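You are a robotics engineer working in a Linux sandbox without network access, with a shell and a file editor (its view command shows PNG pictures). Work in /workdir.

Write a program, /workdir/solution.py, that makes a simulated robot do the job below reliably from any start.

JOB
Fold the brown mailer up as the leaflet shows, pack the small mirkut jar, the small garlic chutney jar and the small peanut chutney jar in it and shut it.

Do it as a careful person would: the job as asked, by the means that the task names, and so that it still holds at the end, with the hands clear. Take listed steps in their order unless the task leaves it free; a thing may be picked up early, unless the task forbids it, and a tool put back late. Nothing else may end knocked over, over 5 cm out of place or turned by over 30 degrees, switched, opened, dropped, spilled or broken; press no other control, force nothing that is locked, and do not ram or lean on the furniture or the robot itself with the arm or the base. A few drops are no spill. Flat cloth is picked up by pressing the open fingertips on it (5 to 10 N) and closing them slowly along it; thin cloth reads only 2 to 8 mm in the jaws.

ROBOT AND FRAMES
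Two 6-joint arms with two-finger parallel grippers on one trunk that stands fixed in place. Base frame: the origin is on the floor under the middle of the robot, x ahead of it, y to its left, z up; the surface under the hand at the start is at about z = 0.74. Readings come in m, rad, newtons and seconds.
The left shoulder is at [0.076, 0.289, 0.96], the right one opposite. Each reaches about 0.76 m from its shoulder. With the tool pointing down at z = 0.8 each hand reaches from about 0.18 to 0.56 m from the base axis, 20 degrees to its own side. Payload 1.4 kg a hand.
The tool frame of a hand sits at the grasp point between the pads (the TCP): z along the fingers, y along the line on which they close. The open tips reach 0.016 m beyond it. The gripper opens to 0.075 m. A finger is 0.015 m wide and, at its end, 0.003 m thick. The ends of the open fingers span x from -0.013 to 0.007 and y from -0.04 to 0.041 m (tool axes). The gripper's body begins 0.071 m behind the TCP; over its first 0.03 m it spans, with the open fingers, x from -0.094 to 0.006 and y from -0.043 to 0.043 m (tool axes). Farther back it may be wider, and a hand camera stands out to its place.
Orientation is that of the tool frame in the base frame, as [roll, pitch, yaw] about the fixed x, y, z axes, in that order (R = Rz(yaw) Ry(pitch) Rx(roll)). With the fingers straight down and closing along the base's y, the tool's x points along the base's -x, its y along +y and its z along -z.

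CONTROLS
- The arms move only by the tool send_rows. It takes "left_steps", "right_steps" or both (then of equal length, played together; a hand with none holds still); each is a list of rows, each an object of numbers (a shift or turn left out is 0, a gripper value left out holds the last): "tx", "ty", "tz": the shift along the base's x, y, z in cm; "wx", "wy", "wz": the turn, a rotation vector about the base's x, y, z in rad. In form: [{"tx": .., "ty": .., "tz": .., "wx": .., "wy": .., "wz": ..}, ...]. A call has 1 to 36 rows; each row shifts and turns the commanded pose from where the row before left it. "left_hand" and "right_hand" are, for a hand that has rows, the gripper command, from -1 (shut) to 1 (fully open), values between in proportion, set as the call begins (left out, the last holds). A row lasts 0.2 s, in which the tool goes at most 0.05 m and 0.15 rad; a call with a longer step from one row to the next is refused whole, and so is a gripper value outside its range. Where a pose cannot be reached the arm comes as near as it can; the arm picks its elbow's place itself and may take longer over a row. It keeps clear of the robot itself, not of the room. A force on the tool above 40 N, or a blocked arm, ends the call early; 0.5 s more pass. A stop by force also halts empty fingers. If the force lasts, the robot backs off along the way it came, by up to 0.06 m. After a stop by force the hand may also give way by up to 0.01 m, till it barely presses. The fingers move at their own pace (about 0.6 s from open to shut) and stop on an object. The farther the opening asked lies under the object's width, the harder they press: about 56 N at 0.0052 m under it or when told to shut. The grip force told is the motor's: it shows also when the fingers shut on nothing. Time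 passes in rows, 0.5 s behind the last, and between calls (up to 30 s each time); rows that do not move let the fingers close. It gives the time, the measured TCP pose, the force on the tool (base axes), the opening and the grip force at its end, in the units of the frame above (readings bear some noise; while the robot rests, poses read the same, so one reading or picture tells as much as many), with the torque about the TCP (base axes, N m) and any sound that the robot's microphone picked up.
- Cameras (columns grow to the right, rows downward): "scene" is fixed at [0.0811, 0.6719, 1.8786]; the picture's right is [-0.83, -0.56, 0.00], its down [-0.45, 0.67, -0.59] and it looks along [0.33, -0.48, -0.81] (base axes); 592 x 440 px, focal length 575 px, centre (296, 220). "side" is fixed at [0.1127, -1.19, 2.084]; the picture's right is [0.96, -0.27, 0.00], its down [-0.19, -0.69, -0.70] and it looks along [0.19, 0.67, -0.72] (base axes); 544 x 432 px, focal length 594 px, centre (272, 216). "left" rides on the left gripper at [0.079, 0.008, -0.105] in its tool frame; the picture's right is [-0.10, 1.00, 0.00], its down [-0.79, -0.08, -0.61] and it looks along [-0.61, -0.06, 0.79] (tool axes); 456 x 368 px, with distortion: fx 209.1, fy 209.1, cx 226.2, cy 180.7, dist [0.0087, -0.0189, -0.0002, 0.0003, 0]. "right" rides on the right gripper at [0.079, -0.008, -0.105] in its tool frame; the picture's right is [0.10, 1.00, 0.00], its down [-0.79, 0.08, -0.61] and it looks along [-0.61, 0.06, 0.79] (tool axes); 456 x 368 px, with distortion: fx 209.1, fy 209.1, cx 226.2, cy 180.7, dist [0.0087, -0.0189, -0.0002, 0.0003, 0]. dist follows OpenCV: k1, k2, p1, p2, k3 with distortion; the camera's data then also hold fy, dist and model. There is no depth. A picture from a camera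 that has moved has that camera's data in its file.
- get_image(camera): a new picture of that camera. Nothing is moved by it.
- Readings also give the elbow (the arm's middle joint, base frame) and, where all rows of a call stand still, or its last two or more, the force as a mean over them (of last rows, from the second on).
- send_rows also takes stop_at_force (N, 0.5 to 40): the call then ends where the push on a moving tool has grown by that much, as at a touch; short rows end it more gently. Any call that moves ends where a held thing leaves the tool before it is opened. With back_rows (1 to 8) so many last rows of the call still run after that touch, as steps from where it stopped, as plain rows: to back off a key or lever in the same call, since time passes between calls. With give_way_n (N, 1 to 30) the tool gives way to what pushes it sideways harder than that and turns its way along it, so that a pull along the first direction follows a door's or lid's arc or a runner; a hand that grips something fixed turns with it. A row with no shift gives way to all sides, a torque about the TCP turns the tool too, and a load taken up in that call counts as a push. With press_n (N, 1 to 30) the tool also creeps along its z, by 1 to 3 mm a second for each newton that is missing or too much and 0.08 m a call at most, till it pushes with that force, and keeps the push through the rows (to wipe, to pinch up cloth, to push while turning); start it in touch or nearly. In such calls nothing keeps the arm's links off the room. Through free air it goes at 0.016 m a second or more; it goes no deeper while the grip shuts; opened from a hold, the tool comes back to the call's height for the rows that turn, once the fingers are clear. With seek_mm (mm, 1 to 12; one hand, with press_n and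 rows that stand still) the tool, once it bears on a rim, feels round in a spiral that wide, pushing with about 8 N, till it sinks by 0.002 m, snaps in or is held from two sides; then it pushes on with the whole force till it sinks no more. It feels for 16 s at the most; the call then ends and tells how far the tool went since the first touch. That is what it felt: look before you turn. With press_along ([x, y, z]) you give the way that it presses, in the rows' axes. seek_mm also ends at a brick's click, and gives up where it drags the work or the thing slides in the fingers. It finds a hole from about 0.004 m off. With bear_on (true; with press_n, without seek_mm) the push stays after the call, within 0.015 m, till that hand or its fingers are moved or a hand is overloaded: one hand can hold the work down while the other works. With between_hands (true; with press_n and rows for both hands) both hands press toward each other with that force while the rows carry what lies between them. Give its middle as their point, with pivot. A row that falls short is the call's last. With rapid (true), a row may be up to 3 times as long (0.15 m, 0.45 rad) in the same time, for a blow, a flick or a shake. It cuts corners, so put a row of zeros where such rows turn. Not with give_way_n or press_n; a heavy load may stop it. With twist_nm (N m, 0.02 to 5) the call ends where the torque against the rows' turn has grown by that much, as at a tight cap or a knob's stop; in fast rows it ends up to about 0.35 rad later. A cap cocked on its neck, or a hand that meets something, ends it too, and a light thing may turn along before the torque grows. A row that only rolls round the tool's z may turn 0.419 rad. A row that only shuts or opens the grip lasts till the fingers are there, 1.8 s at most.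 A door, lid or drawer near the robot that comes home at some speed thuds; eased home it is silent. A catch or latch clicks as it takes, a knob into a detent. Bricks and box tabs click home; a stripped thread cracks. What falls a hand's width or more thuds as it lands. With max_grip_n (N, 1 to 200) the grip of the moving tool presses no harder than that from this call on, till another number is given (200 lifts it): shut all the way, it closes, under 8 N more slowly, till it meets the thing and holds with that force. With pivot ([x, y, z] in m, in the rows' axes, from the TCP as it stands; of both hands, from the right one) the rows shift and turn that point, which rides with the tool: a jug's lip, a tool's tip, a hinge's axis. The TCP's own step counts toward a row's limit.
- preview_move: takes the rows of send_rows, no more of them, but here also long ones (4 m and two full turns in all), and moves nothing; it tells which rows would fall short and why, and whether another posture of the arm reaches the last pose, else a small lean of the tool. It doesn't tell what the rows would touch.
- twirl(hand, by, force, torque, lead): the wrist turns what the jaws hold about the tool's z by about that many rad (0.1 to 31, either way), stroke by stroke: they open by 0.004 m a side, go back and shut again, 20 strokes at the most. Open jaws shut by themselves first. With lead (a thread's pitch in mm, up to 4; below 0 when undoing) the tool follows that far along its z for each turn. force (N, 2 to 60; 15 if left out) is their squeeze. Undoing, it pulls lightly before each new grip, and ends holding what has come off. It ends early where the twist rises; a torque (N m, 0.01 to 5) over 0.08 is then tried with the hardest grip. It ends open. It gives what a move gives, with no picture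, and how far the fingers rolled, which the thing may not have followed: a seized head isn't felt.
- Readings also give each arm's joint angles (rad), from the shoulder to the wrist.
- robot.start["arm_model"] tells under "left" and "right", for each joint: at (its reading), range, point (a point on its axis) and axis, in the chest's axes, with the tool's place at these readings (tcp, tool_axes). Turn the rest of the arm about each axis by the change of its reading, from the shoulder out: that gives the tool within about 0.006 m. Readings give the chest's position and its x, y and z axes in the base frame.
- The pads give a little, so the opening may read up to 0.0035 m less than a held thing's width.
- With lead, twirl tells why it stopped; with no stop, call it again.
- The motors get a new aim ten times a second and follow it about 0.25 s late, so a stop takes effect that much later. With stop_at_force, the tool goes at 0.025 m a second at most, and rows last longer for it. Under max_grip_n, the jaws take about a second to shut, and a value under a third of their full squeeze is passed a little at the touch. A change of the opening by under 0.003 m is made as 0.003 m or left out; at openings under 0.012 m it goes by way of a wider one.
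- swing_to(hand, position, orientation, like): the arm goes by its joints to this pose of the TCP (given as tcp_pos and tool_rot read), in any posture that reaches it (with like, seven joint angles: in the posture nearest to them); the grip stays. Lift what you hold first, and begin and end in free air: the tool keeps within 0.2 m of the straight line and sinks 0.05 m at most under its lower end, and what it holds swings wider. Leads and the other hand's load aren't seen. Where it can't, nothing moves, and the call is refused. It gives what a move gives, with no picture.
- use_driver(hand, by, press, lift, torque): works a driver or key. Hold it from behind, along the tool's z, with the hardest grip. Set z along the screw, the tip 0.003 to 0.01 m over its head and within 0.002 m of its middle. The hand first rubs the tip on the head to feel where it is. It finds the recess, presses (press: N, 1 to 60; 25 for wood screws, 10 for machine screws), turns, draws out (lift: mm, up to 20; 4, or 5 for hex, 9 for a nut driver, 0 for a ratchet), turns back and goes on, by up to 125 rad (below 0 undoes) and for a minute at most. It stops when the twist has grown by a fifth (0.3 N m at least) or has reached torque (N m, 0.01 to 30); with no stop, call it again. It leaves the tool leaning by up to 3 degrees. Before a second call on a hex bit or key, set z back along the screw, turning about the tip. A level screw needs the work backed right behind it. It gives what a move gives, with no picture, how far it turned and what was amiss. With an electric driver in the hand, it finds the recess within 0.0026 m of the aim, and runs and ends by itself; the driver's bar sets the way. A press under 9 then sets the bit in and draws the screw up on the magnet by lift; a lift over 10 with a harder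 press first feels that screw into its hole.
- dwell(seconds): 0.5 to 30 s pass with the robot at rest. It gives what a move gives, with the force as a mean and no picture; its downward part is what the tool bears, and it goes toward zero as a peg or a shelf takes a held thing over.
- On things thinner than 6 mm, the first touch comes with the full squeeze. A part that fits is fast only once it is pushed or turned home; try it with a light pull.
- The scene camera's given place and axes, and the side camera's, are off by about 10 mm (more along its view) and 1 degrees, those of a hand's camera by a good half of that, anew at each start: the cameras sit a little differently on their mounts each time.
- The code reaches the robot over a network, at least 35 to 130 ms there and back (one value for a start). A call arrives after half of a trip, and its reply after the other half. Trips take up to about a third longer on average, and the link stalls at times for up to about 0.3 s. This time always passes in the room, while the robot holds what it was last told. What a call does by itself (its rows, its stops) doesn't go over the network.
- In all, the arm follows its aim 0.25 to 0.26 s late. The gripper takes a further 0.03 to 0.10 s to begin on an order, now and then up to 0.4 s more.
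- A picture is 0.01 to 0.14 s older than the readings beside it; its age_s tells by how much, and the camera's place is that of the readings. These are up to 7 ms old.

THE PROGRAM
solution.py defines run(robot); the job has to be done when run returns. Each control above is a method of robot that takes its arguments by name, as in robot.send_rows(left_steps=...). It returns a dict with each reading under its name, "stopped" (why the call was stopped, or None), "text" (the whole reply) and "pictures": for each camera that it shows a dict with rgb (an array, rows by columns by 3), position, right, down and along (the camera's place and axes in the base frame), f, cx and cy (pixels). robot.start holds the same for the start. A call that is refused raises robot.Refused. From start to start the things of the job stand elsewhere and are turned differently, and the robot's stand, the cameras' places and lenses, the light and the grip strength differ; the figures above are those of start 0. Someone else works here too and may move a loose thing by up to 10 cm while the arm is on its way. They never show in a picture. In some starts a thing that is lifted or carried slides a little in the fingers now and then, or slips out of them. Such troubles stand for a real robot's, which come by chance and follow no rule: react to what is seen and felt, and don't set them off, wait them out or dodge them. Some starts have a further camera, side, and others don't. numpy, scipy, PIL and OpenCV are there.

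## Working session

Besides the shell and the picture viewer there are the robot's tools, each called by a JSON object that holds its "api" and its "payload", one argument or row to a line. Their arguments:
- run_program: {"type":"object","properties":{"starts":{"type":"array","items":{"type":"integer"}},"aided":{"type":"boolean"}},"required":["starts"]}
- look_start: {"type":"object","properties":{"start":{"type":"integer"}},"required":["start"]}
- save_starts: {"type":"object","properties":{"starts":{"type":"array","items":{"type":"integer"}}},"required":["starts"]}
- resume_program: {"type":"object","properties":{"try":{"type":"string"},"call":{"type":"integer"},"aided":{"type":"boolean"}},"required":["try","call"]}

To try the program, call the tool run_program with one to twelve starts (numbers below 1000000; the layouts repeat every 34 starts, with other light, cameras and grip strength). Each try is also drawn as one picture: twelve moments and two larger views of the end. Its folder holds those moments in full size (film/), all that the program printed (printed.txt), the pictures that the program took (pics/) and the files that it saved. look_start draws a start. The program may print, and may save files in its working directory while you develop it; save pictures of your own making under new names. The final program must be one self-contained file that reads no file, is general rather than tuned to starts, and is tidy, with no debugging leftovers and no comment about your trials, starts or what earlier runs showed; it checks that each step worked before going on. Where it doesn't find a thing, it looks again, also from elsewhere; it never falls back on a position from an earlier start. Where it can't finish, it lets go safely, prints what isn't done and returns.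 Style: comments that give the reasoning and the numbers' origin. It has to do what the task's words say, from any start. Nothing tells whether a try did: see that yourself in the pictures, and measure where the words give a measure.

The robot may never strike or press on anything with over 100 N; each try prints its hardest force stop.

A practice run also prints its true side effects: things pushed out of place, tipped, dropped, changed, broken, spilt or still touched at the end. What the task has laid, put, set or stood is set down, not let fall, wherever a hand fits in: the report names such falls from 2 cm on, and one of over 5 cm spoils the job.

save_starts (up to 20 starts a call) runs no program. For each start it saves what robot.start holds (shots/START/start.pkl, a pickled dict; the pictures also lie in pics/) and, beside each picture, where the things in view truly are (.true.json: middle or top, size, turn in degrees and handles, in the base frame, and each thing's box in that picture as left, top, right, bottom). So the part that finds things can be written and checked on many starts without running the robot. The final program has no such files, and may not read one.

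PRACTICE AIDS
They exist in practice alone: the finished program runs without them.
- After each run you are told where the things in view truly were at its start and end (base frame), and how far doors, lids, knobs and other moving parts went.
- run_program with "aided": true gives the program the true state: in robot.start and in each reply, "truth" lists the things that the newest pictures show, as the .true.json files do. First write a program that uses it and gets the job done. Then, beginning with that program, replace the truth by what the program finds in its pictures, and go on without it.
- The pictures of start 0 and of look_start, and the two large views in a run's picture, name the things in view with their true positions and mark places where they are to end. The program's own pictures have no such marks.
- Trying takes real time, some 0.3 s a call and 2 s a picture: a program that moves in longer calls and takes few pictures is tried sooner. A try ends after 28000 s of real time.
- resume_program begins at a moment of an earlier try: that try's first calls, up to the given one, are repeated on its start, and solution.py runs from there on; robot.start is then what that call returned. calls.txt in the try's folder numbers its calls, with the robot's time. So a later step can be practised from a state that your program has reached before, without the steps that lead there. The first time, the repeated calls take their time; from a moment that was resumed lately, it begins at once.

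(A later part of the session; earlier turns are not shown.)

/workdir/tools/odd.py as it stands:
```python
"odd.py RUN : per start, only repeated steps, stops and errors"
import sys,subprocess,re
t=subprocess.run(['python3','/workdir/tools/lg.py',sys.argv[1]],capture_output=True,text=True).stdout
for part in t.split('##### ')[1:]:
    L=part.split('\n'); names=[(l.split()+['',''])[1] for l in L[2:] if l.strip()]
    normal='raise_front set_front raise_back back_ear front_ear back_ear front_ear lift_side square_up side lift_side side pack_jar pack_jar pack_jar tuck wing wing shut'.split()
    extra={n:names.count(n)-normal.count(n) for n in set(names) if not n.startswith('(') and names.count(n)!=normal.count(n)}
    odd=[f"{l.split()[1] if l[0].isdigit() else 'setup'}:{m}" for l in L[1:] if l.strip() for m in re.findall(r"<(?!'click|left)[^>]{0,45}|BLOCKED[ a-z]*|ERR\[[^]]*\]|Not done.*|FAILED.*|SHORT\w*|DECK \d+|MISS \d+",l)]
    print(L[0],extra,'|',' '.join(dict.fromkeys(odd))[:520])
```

```bash
cd /workdir && python3 tools/odd.py 092 2>&1 | tail -30; sed -n '/== pack_jar/,$p' runs/092_start115/printed.txt | grep -v '^$' | head -60 | cut -c1-220
```

```text
092_start110 {'recentre': 1} | (358,118,1):SHORTrb raise_front:ERR[5.8 -1.3 -0.2] side:ERR[3.9 -0.6 -0.4] tuck:SHORTlb shut:ERR[3.8 -1.4 -0.4]
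092_start112 {'recentre': 2} | tuck:SHORTlb
092_start113 {'recentre': 1} | raise_front:ERR[3.4 -0. -0.2] set_front:ERR[3.3 -1. -0.2] lift_side:<row 1 (right hand): the force on the tool pas
092_start114 {'recentre': 1} | raise_front:ERR[3.1 0.2 0.2] recentre:<row 2 (left hand): the force on the tool pass
092_start115 {'pack_jar': 1, 'stand_up': 3, 'recentre': 1} | (357,115,5):SHORTrb side:SHORTrb side:BLOCKED it found no way there pack_jar:SHORTrb pack_jar:BLOCKED it found no way there stand_up:SHORTrb stand_up:BLOCKED it found no way there pack_jar:Not done: packing the jars, shutting the lid (the mirkut jar is not in the mailer). t t[7.3 0.5 1. ] t DONE
092_start116 {'pack_jar': 1, 'stand_up': 2, 'recentre': 1} | pack_jar:BLOCKED a hand was stopped wing:ERR[-3.1 0.1 0.6]
092_start117 {'recentre': 1} | set_front:ERR[3.4 -0.5 0. ] lift_side:<row 2 (left hand): the force on the tool pass
092_start118 {'recentre': 1} | lift_side:<row 1 (right hand): the force on the tool pas shut:ERR[3.6 -0.4 0.7]
== pack_jar_m call 787
   SHORT [('right', "(row 9: the arm would meet the robot's body; short by 0.004 m and 0.017 rad; no clear post")]
   SHORT [('right', "(row 9: the arm would meet the robot's body; short by 0.004 m and 0.017 rad; no clear post")]
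   SHORT [('right', "(row 9: the arm would meet the robot's body; short by 0.004 m and 0.017 rad; no clear post")]
BLOCKED it found no way there; nothing moved
LOC [816] pack_jar: (424,121,3) 
== stand_up_m call 810
   SHORT [('right', "(row 8: the arm would meet the robot's body; short by 0.003 m and 0.07 rad; no clear postu")]
   SHORT [('right', "(row 8: the arm would meet the robot's body; short by 0.003 m and 0.07 rad; no clear postu")]
   SHORT [('right', "(row 8: the arm would meet the robot's body; short by 0.003 m and 0.07 rad; no clear postu")]
BLOCKED it found no way there; nothing moved
LOC [843] stand_up: (424,121,3) 
== pack_jar_m2 call 847
   SHORT [('right', "(row 9: the arm would meet the robot's body; short by 0.004 m and 0.017 rad; no clear post")]
   SHORT [('right', "(row 9: the arm would meet the robot's body; short by 0.004 m and 0.017 rad; no clear post")]
   SHORT [('right', "(row 9: the arm would meet the robot's body; short by 0.004 m and 0.017 rad; no clear post")]
BLOCKED it found no way there; nothing moved
LOC [855] pack_jar: (424,121,3) 
== stand_up_m2 call 870
   SHORT [('right', "(row 8: the arm would meet the robot's body; short by 0.003 m and 0.07 rad; no clear postu")]
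   SHORT [('right', "(row 8: the arm would meet the robot's body; short by 0.003 m and 0.07 rad; no clear postu")]
   SHORT [('right', "(row 8: the arm would meet the robot's body; short by 0.003 m and 0.07 rad; no clear postu")]
BLOCKED it found no way there; nothing moved
LOC [882] stand_up: (424,121,3) 
== pack_jar_m3 call 907
   SHORT [('right', "(row 9: the arm would meet the robot's body; short by 0.006 m and 0.017 rad; no clear post")]
   SHORT [('right', "(row 9: the arm would meet the robot's body; short by 0.006 m and 0.017 rad; no clear post")]
   SHORT [('right', "(row 9: the arm would meet the robot's body; short by 0.006 m and 0.017 rad; no clear post")]
BLOCKED it found no way there; nothing moved
LOC [894] pack_jar: (424,121,3) 
== stand_up_m3 call 930
   SHORT [('right', "(row 8: the arm would meet the robot's body; short by 0.003 m and 0.087 rad; no clear post")]
   SHORT [('right', "(row 8: the arm would meet the robot's body; short by 0.003 m and 0.087 rad; no clear post")]
   SHORT [('right', "(row 8: the arm would meet the robot's body; short by 0.003 m and 0.087 rad; no clear post")]
BLOCKED it found no way there; nothing moved
LOC [921] stand_up: (424,121,3) 
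== pack_jar_m4 call 967
   SHORT [('right', "(row 9: the arm would meet the robot's body; short by 0.004 m and 0.017 rad; no clear post")]
   SHORT [('right', "(row 9: the arm would meet the robot's body; short by 0.004 m and 0.017 rad; no clear post")]
   SHORT [('right', "(row 9: the arm would meet the robot's body; short by 0.004 m and 0.017 rad; no clear post")]
BLOCKED it found no way there; nothing moved
LOC [933] pack_jar: (424,121,3) 
Not done: packing the jars, shutting the lid (the mirkut jar is not in the mailer).
   tray [ 346.  -292.3] -12 err [-4.2  0.5  0.2]
   tray [ 357.5 -292.3] -11 err [7.3 0.5 1. ]
[953] down: (411,130,0) y4 t0 F~89 B~89 rfe=90 lfe=90 rbe=90 lbe~90 rO=90 rT=89 rI=90 lO=90 lT=90 lI~90
    r tip[ -77.  -351.6    6.6] lag[ 0.8  0.2 -0.3][-1. -0.  0.] E[ 0.   0.8 -1.3] g27.6
[955] held: (411,130,0) y4 t0 F~89 B~89 rfe=90 lfe=90 rbe=90 lbe~90 rO=90 rT=89 rI=90 lO=90 lT=90 lI~90
    r tip[ -77.5 -351.5    6.4] lag[ 1.4  0.1 -0.1][-0. -1.  1.] E[ 0.1  0.8 -1.2] g2.4
[956] drag: (411,130,0) y4 t0 F=89 B~89 rfe=90 lfe=90 rbe=90 lbe~90 rO=90 rT=89 rI=90 lO~90 lT=90 lI~90
    r tip[ -75.4 -334.4    6.3] lag[ 2.4  7.9 -0.1][ 1. -1.  0.] E[ 0.2  3.6 -1.4] g2.4
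[957] drag: (411,130,0) y4 t0 F=89 B=89 rfe=90 lfe~90 rbe=90 lbe~90 rO=90 rT=89 rI=90 lO~90 lT=90 lI~90
    r tip[ -72.2 -305.6    6.5] lag[ 2.3  4.1 -0.2][ 0. -0.  0.] E[ 0.4  3.6 -1.5] g2.4
[958] drag: (411,130,0) y4 t0 F=89 B=89 rfe=90 lfe~90 rbe=90 lbe~90 rO=90 rT=89 rI=90 lO~90 lT~90 lI~90
    r tip[ -67.3 -275.5    6.8] lag[ 0.5 -1.1 -0.5][-1. -0.  0.] E[ 0.5  2.6 -1.3] g2.4
[959] drag: (411,130,0) y4 t0 F=89 B=89 rfe=90 lfe~90 rbe=90 lbe~90 rO=90 rT=89 rI=90 lO~90 lT~90 lI~90
    r tip[ -64.5 -252.8    6.6] lag[ 0.9  1.2 -0.4][-1. -0.  0.] E[ 0.6  3.1 -1.3] g2.4
[960] drag: (411,130,0) y4 t0 F=89 B=89 rfe=90 lfe~90 rbe=90 lbe~90 rO=90 rT=89 rI=90 lO~90 lT~90 lI~90
    r tip[ -64.4 -252.4    6.6] lag[ 0.7  0.8 -0.3][-1. -0.  0.] E[ 0.6  3.2 -1.3] g2.4
[960] drag: (411,130,0) y4 t0 F=89 B=89 rfe=90 lfe~90 rbe=90 lbe~90 rO=90 rT=89 rI=90 lO~90 lT~90 lI~90
```

```bash
cd /workdir && cat src/g_job.py
```

```text
# ---------------------------------------------------------------- the job

class Job(Steps):
    """The steps in their order, each checked and tried again if it fell short."""

    def __init__(self, rig):
        super().__init__(rig)
        self.table = self.tray = self.tray_home = self.views = None
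        self.window = EARLY

    def calibrate(self):
        """Calibrate both arms on the flat blank, which is sought afresh if that fails; returns the pictures."""
        for _ in range(3):
            result = calibrate(self.rig, find_blank(self.rig) if self.box is None else self.box)
            if result:
                self.box, views = result
                return views
            self.box = None
        raise Unfinished('the arms could not be calibrated on the flat mailer')

    def survey(self):
        """Pictures of the table's right part."""
        views = []
        for point, heading, lean in (((0.27, -0.27, 0.98), 0, 0), ((0.42, -0.42, 0.95), 50, 10),
                                     ((0.45, -0.12, 0.95), -60, 15)):
            self.rig.swing({self.rig.right: hand(point, heading, lean)}, hold=2)
            views.append(self.rig.look('right'))
        return views

    def overlook(self, point):
        """A picture by the right hand with this point of the table in the middle of its free view."""
        arm = self.rig.right
        # That middle lies 16 degrees from the fingers' direction; from 0.36 m the whole tray is in sight.
        poses = [hand(point, arm.bearing(point), lean, at=mm(-20, 0, 241)) for lean in (5, 15, 25, 35, 45)]
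        self.rig.swing({arm: max(poses, key=lambda T: min(arm.ease(T), 0.15))}, hold=2, gaps={arm: MAX_GAP})
        return self.rig.look(arm.side)

    def locate_tray(self, guesses):
        """The tray's pose, from above or, failing that, from all round."""
        tray = fit_tray([self.overlook(blend(guesses[0], guesses[-1], 0.7)[:3, 3])], guesses)
        if tray is not None and apart(tray, guesses[-1]) > 0.04:
            tray = fit_tray([self.overlook(tray[:3, 3])], [tray])
        tray = fit_tray(self.survey(), guesses) if tray is None else tray
        if tray is None:
            raise Unfinished('the tray is not to be seen')
        self.tray = tray
        return tray

    def fit_outline(self, views, guesses):
        return fit_mailer(views, guesses, self.angles)

    def locate_outline(self, guesses):
        self.box = guesses[-1]
        self.box = self.fit_outline(self.look_from_home(), guesses)
        return self.box

    def slide(self, arms, handle, plan, place, fit, locate, within, clear=lambda T: True):
        """Slide the thing at `place` along plan(place) until it is `within` that way's end.

        fit(views, guesses) places it in pictures and locate(guesses) looks for it afresh;
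        clear(T) tells whether a hand at T has room.
        """
        rig, failed = self.rig, []

        def allowed(grip):
            return not any(grip is other for other in failed) and all(clear(T @ grip) for T in stations(way))
        for _ in range(6):
            way = plan(place)
            if apart(place, way[-1]) < within:
                return
            # If no grip lasts the whole way, go a part of it.
            while not (choice := handle.choose(arms, way, allowed)):
                if apart(way[0], way[-1]) < 0.02:
                    return
                way = way[:2] if len(way) > 2 else [place, blend(*way, 0.6)]
            arm, grip = choice
            guesses = [place]
            try:
                rig.swing({other: parked(other) for other in rig.arms.values()} | {arm: raised(place @ grip, 130)},
                          gaps={arm: handle.open_gap})
                rig.move({arm: raised(place @ grip, 60)}, speed=0.12)
                rig.settle(arm)
                seen = fit([rig.look(arm.side)], guesses)
                if seen is not None and not handle.gap:  # along a pinched wall, so near a view tells little
                    along = np.cross(Z, (place @ grip)[:3, 1])
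                    seen[:3, 3] -= unit(along) * (unit(along) @ offset(seen, place)[:3])
                if seen is not None and apart(seen, place) < 0.025:  # else it has been moved meanwhile
                    guesses = stations([seen, *way[1:]])
                    drag(rig, arm, handle, [T @ grip for T in guesses])
                rig.move({arm: raised(arm.aim, 70)})
            except Blocked:
                failed.append(grip)
                self.back_off()
            before, place = place, locate(guesses)
            if apart(place, way[-1]) > apart(before, way[-1]) + 0.005:
                failed.append(grip)

    def slide_tray(self, goal):
        """Take the tray by its rim and slide it to this pose."""
        def clear(T):  # of the folded mailer, by 25 mm
            corners = apply(inverse(self.box) @ T, HAND_CORNERS)
            return self.angles['back'] < 30 or (np.abs(corners) > mm(85, 125, 95)).any(1).all()
        self.slide([self.rig.right], RIM, lambda tray: [tray, goal], self.tray, fit_tray, self.locate_tray, 0.02, clear)

    def slide_blank(self):
        goal = self.table.work_place(EARLY, flat=True)
        self.slide(self.rig.arms.values(), SLOTS, lambda box: self.table.blank_way(box, goal, self.tray), self.box,
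                   self.fit_outline, self.locate_outline, 0.016)

    def slide_box(self):
        """Take the mailer by its front wall and bring it back to the work place."""
        goal, front = self.table.work_place(self.window), fold(self.angles)['front']
        wall = Handle([front @ pose(turn(Y, -90), mm(-98.5, y, 1.5)) @ hand((0, 0, 0), spin=spin, side=side)
                       for side in (0, 15, -15, 30, -30) for y in (-30, 30) for spin in (90, -90)], 0.036, 0, 0)
        self.slide(self.rig.arms.values(), wall, lambda box: [box, goal], self.box,
                   self.fit_outline, self.locate_outline, 0.015)

    def make_room(self):
        """Slide the tray out of the way and the blank to where both hands reach it."""
        views, right = self.calibrate(), self.rig.right
        more = self.survey()
        self.tray = self.tray_home = find_tray(more)
        if self.tray is None:
            raise Unfinished('the tray with the jars is not to be seen')
        self.table = Table(views + more, self.box, self.tray)
        way = self.table.blank_way(self.box, self.table.work_place(EARLY, flat=True))
        self.slide_tray(self.table.tray_place(self.tray, way, right.pivots[0]))
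        begin = self.box
        self.slide_blank()
        if apart(begin, self.box) > 0.04:  # the arms' errors differ from place to place
            self.calibrate()

    def back_off(self):
        """Take the push off the hands, let go and lift them."""
        rig = self.rig
        for arm in rig.arms.values():
            arm.load = np.zeros(3)
            # Fingers that have come in from the side go out that way, and so does the hand under a flap.
            out = arm.tool @ pose(p=-0.07 * ramp(arm.tool[2, 2], -0.62, -0.45) * Z)
            for path, gap in (([arm.tool], arm.gap), ([], arm.gap + 0.02),
                              ([out, raised(out, np.clip(1000 * (TABLE + 0.17 - out[2, 3]), 0, 150))], arm.gap + 0.02)):
                try:
                    rig.move({arm: path}, speed=0.1, hold=1, gaps={arm: gap})
                except (Blocked, rig.robot.Refused):
                    pass

    def look_from_home(self):
        """Both hands' views of the mailer."""
        try:
            self.go_home()
        except Blocked:
            self.back_off()
            self.go_home()
        return [self.rig.look(side) for side in self.rig.arms]

    def locate(self):
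        """Look at the mailer with both hands; again from a better place if it has moved far."""
        expected, self.expected = self.expected, {}
        for _ in range(3):
            before, self.views = self.box, self.look_from_home()
            outline = fit_mailer(self.views, [before], self.angles | expected)
            guesses = [before, outline] if apart(before, outline) > 0.04 else [before]
            self.box, angles = fit_folds(self.views, guesses, self.angles, expected)
            if apart(before, self.box) < 0.045:
                break
        self.angles = angles
        for side in self.rig.arms:  # a side wall that stands by itself is locked, with the ears in it
            if angles[side + ' outer'] > 78 and angles[side + ' rim'] + angles[side + ' inner'] > 155:
                angles |= {f'{side} {part}': 90 for part in ('outer', 'rim', 'inner', 'front ear', 'back ear')}

    def recentre(self):
        """Bring the mailer back if it has strayed from where the hands reach it."""
        place, (_, least, most) = np.r_[self.box[:2, 3], yaw_of(self.box)], self.window
        # A half-shut lid is in the way of the hand, and the last step has 40 mm more reach than the others.
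        if ((place < least) | (place > most)).any() and not (self.window == LATE and self.angles['lid'] > 25):
            G.tag = 'recentre'
            self.slide_box() if self.angles['front'] > 30 else self.slide_blank()
            self.locate()

    def attempt(self, step, *args):
        """Do a step and look at what has come of it."""
        try:
            self.recentre()
            G.tag = step.__name__
            step(*args)
        except Blocked as reason:
            print('BLOCKED', reason)
            self.back_off()
        self.locate()

    def bend(self, panel, wanted, least, step, *args):
        """Do a step until a crease stays at the wanted angle; after two goes the least one will do."""
        for angle in (wanted, wanted, least, least):
            if self.angles[panel] < angle:
                self.attempt(step, *args)
        if self.angles[panel] < least:
            raise Unfinished(f'the {panel} does not stay folded')

    def fold_ears(self, worker, holder):
        self.bend(worker.side + ' back ear', 72, 65, self.fold_back_ear, worker, holder)
        self.bend(worker.side + ' front ear', 72, 65, self.fold_front_ear, worker, holder)

    def fold_up(self):
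        """The leaflet's order: front and back wall, their ears, then each side wall over the ears."""
        pairs = (self.rig.right, self.rig.left), (self.rig.left, self.rig.right)
        self.locate()
        self.bend('front', 35, 35, self.raise_front)
        self.bend('front', 84, 78, self.set_front)
        self.bend('back', 85, 79, self.raise_back)
        for pair in pairs:
            self.fold_ears(*pair)
        self.window = LATE
        for worker, holder in pairs:
            wall = worker.side + ' outer'
            for _ in range(5):
                self.bend(wall, 32, 32, self.lift_side, worker, holder)
                if worker is self.rig.right:  # the first side wall has to pass over ears that lean
                    self.attempt(self.square_up)
                self.attempt(self.fold_side, worker, holder)
                if self.angles[wall] == 90:
                    break
            else:
                raise Unfinished(f'the {worker.side} side wall does not lock')

    def find_jar(self, name):
        """Middle of a jar's lid: from over the tray or, failing that, from all round."""
        top = search_jar([self.overlook(self.tray[:3, 3])], name)
        top = search_jar(self.survey(), name) if top is None else top
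        if top is None:
            raise Unfinished(f'the {name} jar is not to be seen')
        on_tray = (np.abs(apply(inverse(self.tray), top)[:2]) < TRAY_RIM.max(0)[:2]).all()
        return top if on_tray else top - TRAY_FLOOR * Z

    def hand_room(self, T, jars):
        """How far a hand at T keeps from the open mailer, the jars with these lids and what else is on the table."""
        points = apply(T, HAND_HULL)
        local, height = apply(inverse(self.box), points), points[:, 2] - TABLE
        rooms = [(np.abs(local - mm(*middle)) - mm(*half)).max(1)  # the walls; the lid with its flaps
                 for middle, half in (((0, 0, 0), (60, 100, 70)), ((65, 0, 0), (35, 150, 245)))]
        rooms += [np.maximum(np.linalg.norm((points - top)[:, :2], axis=1) - JAR_RADIUS, points[:, 2] - top[2]) for top in jars]
        rooms.append(np.maximum(sample(self.table.room, cells([points]))[0], height - 0.07))
        return np.nanmin(rooms)

    def examine_jar(self, name):
        """The five numbers of a jar's pose after a fall, and the lids of the jars that stand about."""
        rig, arm = self.rig, self.rig.right
        rig.swing({rig.left: parked(rig.left)})
        views = [self.overlook(self.tray[:3, 3])] + self.survey()
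        middle = spot_jar(views, name, self.table.free)
        if middle is None:
            raise Unfinished(f'the {name} jar is not to be seen')
        others = [top for other in JARS if other != name and (top := search_jar(views, other)) is not None]
        views = []
        for heading in (-70, 0, 70):
            poses = [hand(middle, arm.bearing(middle) + heading * share, lean, at=mm(-5, 0, far))
                     for share in (1, 0.6) for far in (150, 240) for lean in (15, 30)]
            rig.swing({arm: max(poses, key=lambda T: min(arm.ease(T), self.hand_room(T, others), 0.02))}, hold=2)
            views.append(rig.look(arm.side))
        return fit_fallen_jar(views, name, middle), others

    def righting(self, jar, others):
        """The tool poses in which a fallen jar is taken and set down again, on a bare part of the table.

        Leaning by more than 40 degrees either way, the hand would touch the table. A jar tips
        over at 47 degrees, so it stands up by itself from 25. If the wrist can't turn it
        that far, it is first laid with its lid toward the arm.
        """
        arm, (*middle, tilt, heading) = self.rig.right, jar
        bare = np.minimum(distances(self.table.free), distances(~paint([apply(self.tray, TRAY_RIM), *faces(self.box, {})[:1]])))
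        spots = [spot for spot in (mm(x, y, 1000 * TABLE) for y in range(-100, -450, -50) for x in (400, 360, 440))
                 if sample(bare, cells([[spot]])) > 0.045]

        def good(T):
            return self.hand_room(T, others) > 0.006 and arm.ease(T) > 0.04 and arm.ease(raised(T, 100)) > 0
        heading = arm.bearing(middle) if tilt > 150 else heading
        grips = [(lean, T) for lean in (40, 28, 15, 0, -15, -30) for spin in (0, 180)
                 if good(T := hand(middle, heading, lean, spin, mm(0, 0, 8)))]
        for least, most, turns in ((0, 25, (80, -80, 0, 40, -40)), (90, 110, (0, 30, -30, 60, -60, 80, -80))):
            for lean, grip in grips:
                rest = max(least, tilt - lean - 40)
                for spot, swing in product(spots, turns) if rest <= most and lean - tilt + rest < 45 else ():
                    height = JAR_RADIUS * cs(rest)[1] + JAR_HEIGHT / 2 * abs(cs(rest)[0])
                    # Upright, the fingers point to where the lid was.
                    end = jar_pose(*spot + height * Z, rest, arm.bearing(spot) + swing + 180 * (least == 0))
                    if good(T := end @ inverse(jar_pose(*middle, tilt, heading)) @ grip):
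                        return grip, T
        return None

    def stand_up(self, name):
        """Stand a jar up again if it has fallen over."""
        rig, arm = self.rig, self.rig.right
        for _ in range(4):
            jar, others = self.examine_jar(name)
            self.note_fallen(name, jar)
            if jar[3] == 0 or not (plan := self.righting(jar, others)):
                return
            grip, end = plan
            try:
                rig.swing({arm: raised(grip, 100)}, gaps={arm: MAX_GAP})
                rig.move({arm: raised(grip, 45)}, speed=0.1)
                rig.settle(arm)
                rig.move({arm: grip}, speed=0.06, hold=1)
                rig.grip({arm: 0}, max_grip_n=35, hold=6)
                with rig.carrying(arm):
                    rig.move({arm: raised(grip, 90)}, speed=0.1)
                    rig.swing({arm: raised(end, 90)}, speed=0.15)
                    rig.move({arm: raised(end, 15)}, speed=0.1)
                    rig.settle(arm)
                    rig.move({arm: raised(end, -2)}, speed=0.04, hold=2)
                self.note('stood', arm)
                rig.grip({arm: MAX_GAP})
                rig.move({arm: raised(end, 100)}, speed=0.1)
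            except Blocked as reason:
                print('BLOCKED', reason)
                self.back_off()

    def note_fallen(self, name, jar):
        pass

    def packed(self, name, y):
        """Whether a jar is seen in the mailer or, if it is hidden, was set down where the mailer now stands."""
        top = fit_jar(self.views, name, apply(self.box, mm(2, y, 47)))
        top = self.set_down.get(name) if top is None else top
        return top is not None and (np.abs(apply(inverse(self.box), top)[:2]) < (0.04, 0.07)).all()

    def pack(self):
        """Stand the jars in a row, 48 mm apart, which leaves room for the lid's wings at both ends."""
        fell = False  # a jar that falls may also knock the others over
        for name, y in zip(JARS, (48, 0, -48)):
            for _ in range(4):
                if fell:
                    self.attempt(self.stand_up, name)
                self.attempt(self.pack_jar, name, y)
                if self.packed(name, y):
                    break
                fell = True
            else:
                raise Unfinished(f'the {name} jar is not in the mailer')

    def close_up(self):
        """Give the lid's three flaps their bend, then shut it."""
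        pairs = (self.rig.right, self.rig.left), (self.rig.left, self.rig.right)
        self.bend('tuck', 62, 55, self.fold_tuck)
        for worker, holder in pairs:
            self.bend(worker.side + ' wing', 88, 84, self.fold_wing, worker, holder)
        self.bend('lid', 83, 83, self.shut)

    def put_tray_back(self):
        """Slide the tray to where it stood at first, if it has been moved by more than 25 mm."""
        if self.tray is not None and apart(self.locate_tray([self.tray]), self.tray_home) > 0.025:
            self.slide_tray(self.tray_home)
            if apart(self.tray, self.tray_home) > 0.045:
                raise Unfinished('it could not be slid')

    def do_in_turn(self, stages):
        """Do the stages until one fails; then let go and tell what is left undone."""
        for number, stage in enumerate(stages.values()):
            try:
                stage()
            except (Unfinished, self.rig.robot.Refused) as reason:
                print(f'Not done: {", ".join(list(stages)[number:])} ({reason}).')
                self.back_off()
                return

    def do(self):
        """The whole job. The tray goes back and the hands come clear even if a stage has failed."""
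        self.do_in_turn({'making room': self.make_room, 'folding the mailer': self.fold_up,
                         'packing the jars': self.pack, 'shutting the lid': self.close_up})
        self.do_in_turn({'putting the tray back': self.put_tray_back})
        self.do_in_turn({'taking the hands clear': lambda: park(self.rig)})


def run(robot):
    Job(Rig(robot)).do()
```

```bash
cd /workdir && grep -n "def pack_jar" -A75 src/f_fold.py; grep -n "def tray_place" -A45 src/e_setup.py
```

```text
388:    def pack_jar(self, name, y):
389-        """Take a jar from the side, under its lid, and stand it in the mailer at y.
390-
391-        The hand leans by as little as the reach allows; its fingers close along x, where the
392-        107 mm between the walls leave room to open them.
393-        """
394-        rig, arm, lean = self.rig, self.rig.right, 27 if y > 0 else 22
395-        top = self.find_jar(name)
396-        for _ in range(4):  # look again from close by until the jar has stayed where it was
397-            grasp = hand(top - mm(0, 0, 26), arm.bearing(top), lean)
398-            rig.swing({arm: raised(grasp, 110), rig.left: parked(rig.left)}, gaps={arm: 0.07})
399-            rig.move({arm: raised(grasp, 70)}, speed=0.1)
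400-            rig.settle(arm)
401-            seen = fit_jar([rig.look(arm.side)], name, top)
402-            if seen is not None and np.linalg.norm(seen - top) < 0.02:
403-                break
404-            rig.move({arm: raised(grasp, 110)})
405-            top = self.find_jar(name)
406-        else:
407-            return
408-        self.note_jar(name, seen)
409-        grasp = pose(p=seen - top) @ grasp
410-
411-        def slot(y, z, tilt=6):
412-            foot = mm(2, y, 3 + z)
413-            return self.box @ about(foot, turn(Y, -tilt)) @ hand(foot + mm(0, 0, 18), 90, lean)
414-        rig.move({arm: [raised(grasp, 40), grasp]}, speed=0.08, hold=1)
415-        self.note('at jar', arm)
416-        rig.grip({arm: 0}, max_grip_n=35, hold=6)
417-        outside = self.shifted(slot(-50, 95), -15, -110, 0)
418-        with rig.carrying(arm):
419-            try:
420-                rig.follow({arm: [raised(grasp, 12), raised(grasp, 85)]}, 4)
421-                self.note('lifted', arm)
422-                if arm.gap < 0.035:
423-                    raise Blocked('the jar has slipped')
424-                # Tilted to the front, the wrist passes the edge of the tuck flap.
425-                rig.move({arm: [outside, slot(y - 6, 95, 13)]})
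426-                rig.move({arm: slot(y - 6, 75, 13)}, speed=0.06, hold=1)
427-                rig.settle(arm)
428-                rig.move({arm: [slot(y - 6, 25, 13), slot(y - 6, 6), slot(y, 5), slot(y, -1)]}, speed=0.06, hold=2)
429-                self.note('down', arm)
430-            except Blocked:
431-                if arm.gap > 0.035 and arm.tool[2, 3] > TABLE + 0.035:  # still held in the air: take it back
432-                    above = pose(p=(outside - arm.tool)[2, 3] * Z) @ arm.tool
433-                    rig.move({arm: [above, raised(grasp, 85), grasp]}, speed=0.1, hold=2)
434-                raise
435-        if arm.gap > 0.035 and np.linalg.norm(arm.lag) < 0.012:
436-            self.set_down[name] = arm.tool[:3, 3]
437-        rig.grip({arm: 0.056}, hold=3)
438-        rig.move({arm: [slot(y, 35), slot(y - 10, 90), outside]}, speed=0.1)
439-
440-    def note_jar(self, name, seen):
441-        pass
442-
443-    def hold_side(self, arm):
444-        return self.at((-22, sign(arm) * 95, 52), 0, 50)
445-
446-    def grip_side(self, arm):
447-        """Hold the mailer by a side wall and press it on the table, or it would slide away from the other hand."""
448-        rig, hold = self.rig, self.hold_side(arm)
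449-        rig.move({arm: raised(hold, 35)}, gaps={arm: 0.03}, speed=0.08)
450-        rig.settle(arm)
451-        rig.move({arm: hold}, speed=0.08)
452-        rig.grip({arm: 0}, max_grip_n=35, hold=4)
453-        rig.move({arm: self.push(arm, hold, (0, 0, -14))}, speed=0.08)
454-
455-    def leave_side(self, arm):
456-        """Take the push off the side wall, let go of it and leave by the front, clear of the wing."""
457-        rig, s, hold = self.rig, sign(arm), self.hold_side(arm)
458-        rig.move({arm: arm.tool}, speed=0.08)
459-        rig.grip({arm: 0.03})
460-        rig.move({arm: [raised(hold, 30), self.at((-50, s * 105, 110), 0, 42), self.at((-50, s * 190, 140), 0, 42)]})
461-
462-    def fold_wing(self, worker, holder):
463-        """Push a wing of the upright lid round with one finger, then squeeze it flat on the lid.
175:    def tray_place(self, tray, way, foot):
176-        """The nearest place for the tray where it is out of the way of the blank and the hands,
177-        and its jars are in easy reach of the arm whose foot is given."""
178-        blank = [paint(faces(T, {})) for T in stations(way)]
179-        table, before = distances(self.free), distances(~blank[0])
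180-        after = np.minimum(distances(~np.any(blank, 0)) - 0.015, distances(~paint([apply(way[-1], WORK_AREA)])))
181-        rim = np.linspace(TRAY_RIM, np.roll(TRAY_RIM, 1, 0), 4).reshape(-1, 3)
182-        ends = np.array([mm(82, 0, 0), mm(-82, 0, 0)])
183-        least = min(0.005, clearance(np.minimum(table, before), [tray], rim))
184-        steps = np.arange(-0.24, 0.241, 0.015)
185-        moves = np.stack(np.meshgrid(steps, steps, np.arange(-90, 91, 10)), -1).reshape(-1, 3)
186-        moves = moves[np.argsort(np.hypot(*moves.T[:2]) + 0.002 * np.abs(moves[:, 2]))]
187-        for slack in (0, 0.012, 0.025, 0.05):  # on a crowded table, give up the margins bit by bit
188-            for dx, dy, dyaw in moves:
189-                T = on_table(tray[0, 3] + dx, tray[1, 3] + dy, yaw_of(tray) + dyaw)
190-                jars = apply(T, ends)
191-                # A jar has to go into the box at a lean under 28 degrees, with which an arm reaches 0.55 m.
192-                if (jars[:, 0].min() > min(0.32, apply(tray, ends)[:, 0].min() - 1e-3) - slack
193-                        and np.linalg.norm((jars - foot)[:, :2], axis=1).max() < 0.54 + slack / 4
194-                        and clearance(after, [T], rim) > -slack and clearance(table, [T], rim) >= least - slack / 2
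195-                        and clearance(np.minimum(table, before), stations([tray, T]), rim) > least - 0.005 - slack / 2):
196-                    return T
197-        raise Unfinished('there is no room to fold the mailer')
198-
199-
200-# ---------------------------------------------------------------- sliding things
201-
202-class Handle:
203-    """How a thing is taken to slide it: tool poses in its frame, the best first, the
204-    opening on the way there, the opening that holds it, and the push down on it (N)."""
205-
206-    def __init__(self, grips, open_gap, gap, press):
207-        self.grips, self.open_gap, self.gap, self.press = grips, open_gap, gap, press
208-
209-    def choose(self, arms, way, allowed):
210-        """The arm and the allowed grip that serve best for the whole way, or None."""
211-        best, choice = 0.03, None
212-        for rank, grip in enumerate(self.grips):
213-            for arm in arms if allowed(grip) else ():
214-                worst = 0.35 - 0.15 * rank / len(self.grips)  # more room in the joints than that is no gain
215-                for T in [raised(way[0], 70), raised(way[-1], 70), *stations(way, 0.12)]:
216-                    if worst > best:
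217-                        worst = min(worst, arm.ease(T @ grip))
218-                if worst > best:
219-                    best, choice = worst, (arm, grip)
220-        return choice
```

```bash
cd /workdir && cat src/d_arm.py
```

```text
# ---------------------------------------------------------------- arms

# The corners of a hand, in its tool frame: tips, gripper body, camera and wrist.
HAND_CORNERS = np.array([mm(x, s * y, z) for s in (1, -1) for x, y, z in (
    (0, 41, 16), (6, 62, -64), (-94, 62, -64), (6, 45, -101), (-94, 45, -101), (98, 20, -97), (98, 20, -124),
    (-10, 34, -255), (-78, 34, -255))])
HAND_HULL = np.vstack([np.linspace(a, b, 5) for a, b in combinations(HAND_CORNERS, 2)])


def over_deck(T):
    """How far a hand at T stays from the robot's deck, which fills x < 0.15 and z < 0.845."""
    return (apply(T, HAND_CORNERS)[:, ::2] - [0.15, 0.845]).max(1).min()


def off_deck(T, margin):
    """T, tipped forward about its fingertips until it keeps `margin` from the deck; by 20 degrees at most."""
    for degrees in range(21):
        tipped = about(apply(T, TIP * Z), turn(Y, degrees)) @ T
        if over_deck(tipped) >= margin:
            break
    return tipped


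class Arm:
    """One arm's kinematics, with the errors of its readings.

    The readings come from the motors. The true tool pose follows from them by an offset
    in each joint and a small shift of the arm's foot; both are fitted to pictures.
    """
    JOINTS = [0, 1, 3, 4, 5, 6]  # the third of the seven readings is a fixed link
    STIFFNESS = np.array([75, 75, 80, 10, 10.5, 5])  # N m per radian that a joint trails its command

    def __init__(self, side, start):
        model, chest = start['arm_model'][side], np.array(start['chest position'])
        self.side = side
        self.rest = np.array(model['at'])[self.JOINTS]
        self.limits = np.array(model['range'])[self.JOINTS]
        self.limits[2, 0] = 0.35  # the elbow is straight at 0.24 rad: stay on this side of that
        self.pivots = np.array(model['point'])[self.JOINTS] + chest
        self.axes = unit(np.array(model['axis'])[self.JOINTS])
        self.rest_tool = pose(Rotation.from_matrix(np.array(model['tool_axes']).T).as_matrix(),
                              model['tcp'] + chest)
        self.errors = np.zeros(12)
        self.sightings = []
        self.read(start)
        self.mount = inverse(self.reading) @ given_pose(start['pictures'][side])
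        self.resync()
        self.lost = False

    def read(self, reply):
        def get(name):
            return np.array(reply[f'{self.side}_{name}'])
        self.reading = pose(Rotation.from_euler('xyz', get('tool_rot')).as_matrix(), get('tcp_pos'))
        self.q = get('joint angles')[self.JOINTS]
        self.gap = float(get('finger_gap'))
        self.force = get('ft_force')

    def resync(self):
        """Take the arm's place as its command, as the robot does after a stop."""
        self.command, self.command_q = self.reading, self.q
        self.lost = True  # the robot's own command may be a centimetre from this
        self.load = np.zeros(3)  # the force at the fingertips that the commands make up for
        self.lead = np.zeros(6)  # how far the joints' commands run ahead for it

    def take_up(self, most):
        """Make up for the present effort in the commands to come, up to `most` newtons."""
        effort = self.effort
        self.load = effort * min(1, most / (np.linalg.norm(effort) + 1e-9))

    def chain(self, q):
        """Tool pose, and each joint's pivot and axis, at these joint angles."""
        T, pivots, axes = np.eye(4), [], []
        for pivot, axis, angle in zip(self.pivots, self.axes, q - self.rest):
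            pivots.append(T[:3, :3] @ pivot + T[:3, 3])
            axes.append(T[:3, :3] @ axis)
            T = T @ about(pivot, exp(axis * angle))
        return T @ self.rest_tool, np.array(pivots), np.array(axes)

    def solve(self, T, q, limits):
        """Joint angles near q for the tool pose T, and by how much they miss it (m)."""
        best, damping = None, 2e-5
        for _ in range(40):
            now, pivots, axes = self.chain(q)
            miss = offset(T, now) * [1, 1, 1, 0.2, 0.2, 0.2]  # a radian counts as 0.2 m
            if best is None or np.linalg.norm(miss) < np.linalg.norm(best[1]):
                best = (q, miss, np.vstack([np.cross(axes, now[:3, 3] - pivots).T, 0.2 * axes.T]))
                damping = max(2e-5, damping / 3)
            else:
                damping *= 8
            q, miss, J = best
            if np.linalg.norm(miss) < 2e-5 or damping > 1:
                break
            # A joint that would run on into its limit takes no part in the step.
            pull = J.T @ miss
            J = J * ~((q <= limits[:, 0]) & (pull < 0) | (q >= limits[:, 1]) & (pull > 0))
            step = J.T @ np.linalg.solve(J @ J.T + damping * np.eye(6), miss)
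            q = np.clip(q + step * min(1, 0.4 / (np.abs(step).max() + 1e-9)), *limits.T)
        return best[0], np.linalg.norm(best[1])

    def foot(self, errors):
        return pose(p=errors[6:9]) @ about(self.pivots[0], exp(errors[9:]))

    def true(self, reading, q, errors=None):
        errors = self.errors if errors is None else errors
        return self.foot(errors) @ self.chain(q + errors[:6])[0] @ inverse(self.chain(q)[0]) @ reading

    @property
    def tool(self):
        """Where the tool truly is."""
        return self.true(self.reading, self.q)

    @property
    def aim(self):
        """Where the tool is meant to be."""
        q = self.command_q - self.lead
        return self.true(self.chain(q)[0] @ inverse(self.chain(self.command_q)[0]) @ self.command, q)

    def levers(self, q, at=(0, 0, TIP)):
        """Each joint's torque for a newton along each axis at the tool point `at`."""
        T, pivots, axes = self.chain(q + self.errors[:6])
        return np.cross(axes, apply(T, at) - pivots)

    def force_for(self, shift):
        """The force at the fingertips that moves them by this much in the soft joints."""
        levers = self.levers(self.q)
        # At full stretch the arm is rigid one way; 2000 N/m bounds the answer there.
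        return np.linalg.solve(levers.T @ (levers / self.STIFFNESS[:, None]) + np.eye(3) / 2000, shift)

    @property
    def lag(self):
        """From the fingertips to where they are meant to be."""
        return apply(self.aim, TIP * Z) - apply(self.tool, TIP * Z)

    @property
    def effort(self):
        """The force that the fingertips exert, as the joints' give shows it."""
        return self.load + self.force_for(self.lag)

    def joints_for(self, T, q):
        """The joints' command near q that truly gives T, and the miss if T is out of reach."""
        offsets = self.errors[:6]
        q, miss = self.solve(inverse(self.foot(self.errors)) @ T, q + offsets, self.limits + offsets[:, None] + [0.02, -0.02])
        return q - offsets, miss

    def spared(self, q, care):
        """The command q, with more room to the joints' limits and the deck the greater the care (0 to 2)."""
        limits = self.limits + (0.01 + 0.04 * care) * np.array([1, -1])
        q = np.clip(q, *limits.T)
        return self.solve(off_deck(self.chain(q)[0], 0.008 + 0.011 * care), q, limits)[0] if care else q

    def sweep(self, T, first, last, n):
        """Commands (pose and joint angles) that lead from T and `first` to `last` in n even steps."""
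        slip = offset(T, self.chain(first)[0])  # after a stop, the two differ by the model's error
        return [(nudged(self.chain(q)[0], slip * (1 - k / n)), q) for k, q in enumerate(np.linspace(first, last, n + 1))]

    def posture(self, T):
        """Joint angles for T with the elbow up, from no matter where, and the miss."""
        reach = T[:3, 3] - 0.2 * T[:3, 2] - self.pivots[0]
        tries = []
        for roll in (0, 1.5, -1.5):
            q = np.array([-np.arctan2(reach[1], reach[0]) * -self.axes[0, 2], 0.8, 1.5, 0.5, np.pi / 2, roll])
            tries.append(self.joints_for(T, q))
            if tries[-1][1] < 1e-4:
                break
        return min(tries, key=lambda t: t[1])

    def ease(self, T):
        """How far the joints stay from their limits at T (rad); below 0 if it is out of reach."""
        if over_deck(T) < 0.015:
            return -1
        q, miss = self.posture(T)
        return -1 - miss if miss > 0.001 else np.minimum(q - self.limits[:, 0], self.limits[:, 1] - q).min()

    def bearing(self, point):
        """The heading from the arm's foot to a point."""
        return np.degrees(np.arctan2(*(point - self.pivots[0])[1::-1]))

    def pushing(self, T, force, at=(0, 0, TIP)):
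        """The pose to aim for so that the tool, held up at T, pushes with this force at its point `at`."""
        q, _ = self.posture(T)
        lead = self.levers(q, at) @ np.asarray(force, float) / self.STIFFNESS
        # An arm that trails its command by about 0.17 m counts as blocked.
        ahead = q + lead * 0.155 / max(0.155, np.linalg.norm(offset(self.chain(q + lead)[0], self.chain(q)[0])[:3]))
        return self.true(self.chain(ahead)[0], ahead) @ inverse(self.true(self.chain(q)[0], q)) @ T

    def calibrate(self):
        """Fit the errors to the camera poses sighted so far; returns the largest miss at the fingertips."""
        # Expected sizes: 2 degrees a joint; 20 mm and 1 degree at the foot.
        expected = np.r_[[0.035] * 6, [0.02] * 3, 0.015, 0.015, 0.03]

        def misses(errors):
            return np.concatenate([weight @ offset(seen, self.true(reading, q, errors) @ self.mount)
                                   for reading, q, seen, weight in self.sightings] + [errors / expected])
        self.errors = least_squares(misses, self.errors, loss='soft_l1', f_scale=2, x_scale=1e-2, xtol=1e-4).x
        return max(np.linalg.norm(offset(seen @ inverse(self.mount), self.true(reading, q))[:3])
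                   for reading, q, seen, _ in self.sightings)


def hand(point, heading=0, lean=0, spin=0, at=(0, 0, TIP), side=0):
    """A tool pose that has the tool point `at` on `point`.

    The fingers point down, swung by `side` to the left of `heading` and by `lean` toward it. With spin 0 the camera
    trails and the fingers close across the heading; spin turns the tool about its own
    axis, anticlockwise as seen from above.
    """
    R = turn(Z, heading) @ turn(Y, -lean) @ turn(X, side) @ turn(Z, spin) @ np.diag([-1.0, 1.0, -1.0])
    return pose(R, np.asarray(point, float) - R @ np.asarray(at, float))


def blend(A, B, t):
    return nudged(A, t * offset(B, A))


def rows(plans):
    """The rows of send_rows that lead from each planned command to the next."""
    def row(a, b):
        step = offset(b[0], a[0]) * [100, 100, 100, 1, 1, 1]
        return dict(zip(('tx', 'ty', 'tz', 'wx', 'wy', 'wz'), np.round(step, 6).tolist()))
    return {arm.side + '_steps': list(map(row, plan, plan[1:])) for arm, plan in plans.items()}


class Rig:
    """The robot, moved and seen in true coordinates."""
    laden = False
    clicks = 0

    def __init__(self, robot):
        self.robot = robot
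        self.arms = {side: Arm(side, robot.start) for side in ('left', 'right')}
        self.left, self.right = self.arms.values()
        self.fixed = {name: given_pose(picture) for name, picture in robot.start['pictures'].items()
                      if name not in self.arms}
        self.reply = robot.start
        self.casts = {}

    def look(self, camera):
        """A new view by this camera."""
        picture = self.robot.get_image(camera=camera)['pictures'][camera]
        casts = self.casts.setdefault(camera, [])
        if len(casts) < 5:  # the first pictures show much of the table and the card
            casts.append(colour_cast(picture))
        T = self.fixed[camera] if camera in self.fixed else self.arms[camera].tool @ self.arms[camera].mount
        return View(picture, T, np.median(casts, 0))

    def take(self, reply):
        """Take in a reply's readings and count the clicks that it has heard."""
        self.reply = reply
        self.clicks += reply.get('heard', '').count('click')
        for arm in self.arms.values():
            arm.read(reply)

    def move(self, paths, speed=0.15, hold=0, gaps=None, **options):
        """Lead each arm of `paths` through its poses, in step."""
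        paths = {arm: [path] if isinstance(path, np.ndarray) else list(path) for arm, path in paths.items()}
        tracks = {arm: [arm.aim] for arm in paths}
        for k in range(max(1, *map(len, paths.values()))):
            legs = {arm: (tracks[arm][-1], path[k] if k < len(path) else tracks[arm][-1])
                    for arm, path in paths.items()}
            spans = np.array([offset(b, a) for a, b in legs.values()])
            # A row may turn 0.15 rad; slow moves also turn more slowly.
            n = max(np.linalg.norm(spans[:, :3], axis=1).max() / (speed * ROW),
                    np.linalg.norm(spans[:, 3:], axis=1).max() / min(0.135, 0.05 + speed))
            n = max(1, int(np.ceil(n - 0.01)))
            for arm, (a, b) in legs.items():
                tracks[arm] += [blend(a, b, (i + 1) / n) for i in range(n)]
        joints, leads = {}, {}
        for arm, track in tracks.items():
            q, joints[arm] = arm.command_q - arm.lead, []
            for T in track[1:]:
                q, miss = arm.joints_for(T, q)
                if miss > 0.02:
                    raise Blocked('a place is out of reach')
                leads[arm] = arm.levers(q) @ arm.load / arm.STIFFNESS
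                joints[arm].append(q + leads[arm])
        plans = self.plan(joints, 0.049)
        if plans is None:
            raise Blocked('an arm would meet the robot')
        for arm in paths:
            arm.lead = leads[arm]
        self.play(plans, hold, gaps or {}, options)

    def swing(self, goals, speed=0.25, hold=0, gaps=None):
        """Take each arm to its pose by turning its joints evenly; for free air only."""
        joints = {}
        for arm, T in goals.items():
            q, miss = arm.posture(T)
            if miss > 0.02:
                raise Blocked('a place is out of reach')
            joints[arm] = [q]
        plans = self.plan(joints, min(0.049, speed * ROW))
        for arm in goals:
            arm.load, arm.lead = np.zeros(3), np.zeros(6)
        if plans is None:  # leave the way to the robot
            for arm in goals:
                self.anchor(arm, arm.spared(joints[arm][0], 2))
            plans = {arm: [(arm.command, arm.command_q)] * 2 for arm in goals}
        self.play(plans, hold, gaps or {}, {})
        for arm in goals:
            if arm.lost:
                self.anchor(arm, arm.command_q)

    def anchor(self, arm, q):
        """Rows are relative, so an error in the command would stay for good. swing_to sets it outright."""
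        T = arm.chain(q)[0]
        try:
            self.take(self.robot.swing_to(hand=arm.side, position=T[:3, 3].tolist(), like=np.insert(q, 2, 0).tolist(),
                                          orientation=Rotation.from_matrix(T[:3, :3]).as_euler('xyz').tolist()))
        except self.robot.Refused as reason:
            raise Blocked(str(reason))
        arm.command, arm.command_q, arm.lost = T, q, False
        self.halted()

    def plan(self, joints, longest):
        """For each arm, its command row by row through these joint angles; None if the robot can't follow."""
        for care in range(3):
            plans = {arm: [(arm.command, arm.command_q)] for arm in joints}
            for goals in zip(*joints.values()):
                legs = {arm: (plans[arm][-1], arm.spared(q, care)) for arm, q in zip(joints, goals)}
                n, excess = 0, 2
                while excess > 1:  # as many rows as it takes to keep each within the limits of a row
                    n = max(n + 1, int(n * excess) - 1)
                    parts = {arm: arm.sweep(*first, last, n) for arm, (first, last) in legs.items()}
                    spans = np.array([offset(b[0], a[0]) for part in parts.values() for a, b in zip(part, part[1:])])
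                    excess = max(np.linalg.norm(spans[:, :3], axis=1).max() / longest,
                                 np.linalg.norm(spans[:, 3:], axis=1).max() / 0.148)
                for arm, part in parts.items():
                    plans[arm] += part[1:]
            # A row that falls short leaves the command where only the robot knows it, so ask first.
            picks = np.unique(np.linspace(0, len(plans[arm]) - 1, 37).round().astype(int))
            preview = self.robot.preview_move(**rows({arm: [plan[k] for k in picks] for arm, plan in plans.items()}))
            if 'fall short' not in preview['text']:
                return plans
        return None

    def shortfall(self, arm):
        """By how much an arm's rows fell short in the last call (m); a radian counts as 0.2 m."""
        text = ' '.join(value for key, value in self.reply.items() if key.startswith(arm.side + ' hand out of'))
        misses = re.findall(r'short by ([\d.]+) m and ([\d.]+) rad', text)
        return max((float(m) + 0.2 * float(rad) for m, rad in misses), default=np.inf if text else 0)

    def halted(self):
        """Follow the robot in resetting the commands if the last call was cut short; says why it was."""
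        stopped, misses = self.reply['stopped'], {arm: self.shortfall(arm) for arm in self.arms.values()}
        for arm, miss in misses.items():
            arm.lost |= miss > 0
            if stopped or miss > 0.012:  # a smaller miss is less than a pushing arm gives
                arm.resync()
        return stopped or ('out of reach' if max(misses.values()) > 0.012 else '')

    def play(self, plans, hold, gaps, options):
        """Send the planned rows and `hold` rows of rest, 36 a call."""
        plans = {arm: plan + plan[-1:] * hold for arm, plan in plans.items()}
        while (length := len(next(iter(plans.values())))) > 1:
            hands = {arm.side + '_hand': float(np.clip(2 * gaps[arm] / MAX_GAP - 1, -1, 1)) for arm in plans if arm in gaps}
            self.take(self.robot.send_rows(**rows({arm: plan[:37] for arm, plan in plans.items()}), **hands, **options))
            idle = {arm: [(arm.command, arm.command_q)] * length for arm in self.arms.values()}
            reason, done = self.halted(), min(36, length - 1)
            if not reason:
                plans = {arm: plan[done:] for arm, plan in plans.items()}
                for arm, plan in plans.items():
                    arm.command, arm.command_q = plan[0]
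            elif 'left the tool' in reason and not self.laden:
                # Card that turns between the fingers counts as lost, which also takes the push off
                # the other hand. Lead both back to the plan.
                done = min(done, int(re.search(r'row (\d+)', reason).group(1)))
                plans = {arm: [(blend(arm.command, plan[done][0], t), plan[done][1]) for t in np.arange(5) / 5] + plan[done:]
                         for arm, plan in (idle | plans).items()}
            else:
                raise Blocked('a hand was stopped: ' + reason)

    def grip(self, gaps, hold=3, **options):
        """Set the openings of these arms and wait for the fingers."""
        self.move({arm: [] for arm in gaps}, hold=hold, gaps=gaps, **options)

    def follow(self, paths, most, speed=0.1, gaps=None, **options):
        """As move, but after each pose the arms take up the load that held them back,
        up to `most` newtons, so that they keep to their paths under it."""
        paths = {arm: [path] if isinstance(path, np.ndarray) else list(path) for arm, path in paths.items()}
        for k in range(max(map(len, paths.values()))):
            self.move({arm: path[k:k + 1] for arm, path in paths.items()}, speed, gaps=gaps, **options)
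            for arm in paths:
                arm.take_up(most)

    def settle(self, *arms, most=5, within=0.0015):
        """Bring the fingertips to where they are meant to be, with `most` newtons at most."""
        for _ in range(3):
            if max(np.linalg.norm(arm.lag) for arm in arms) < within:
                break
            for arm in arms:
                arm.take_up(most)
            self.move({arm: [] for arm in arms}, hold=1)

    @contextmanager
    def carrying(self, arm):
        """Meanwhile a thing that leaves the fingers ends the motion."""
        self.laden = True
        try:
            yield
        finally:
            self.laden, arm.load = False, np.zeros(3)

    def dwell(self, seconds):
        self.take(self.robot.dwell(seconds=seconds))
```

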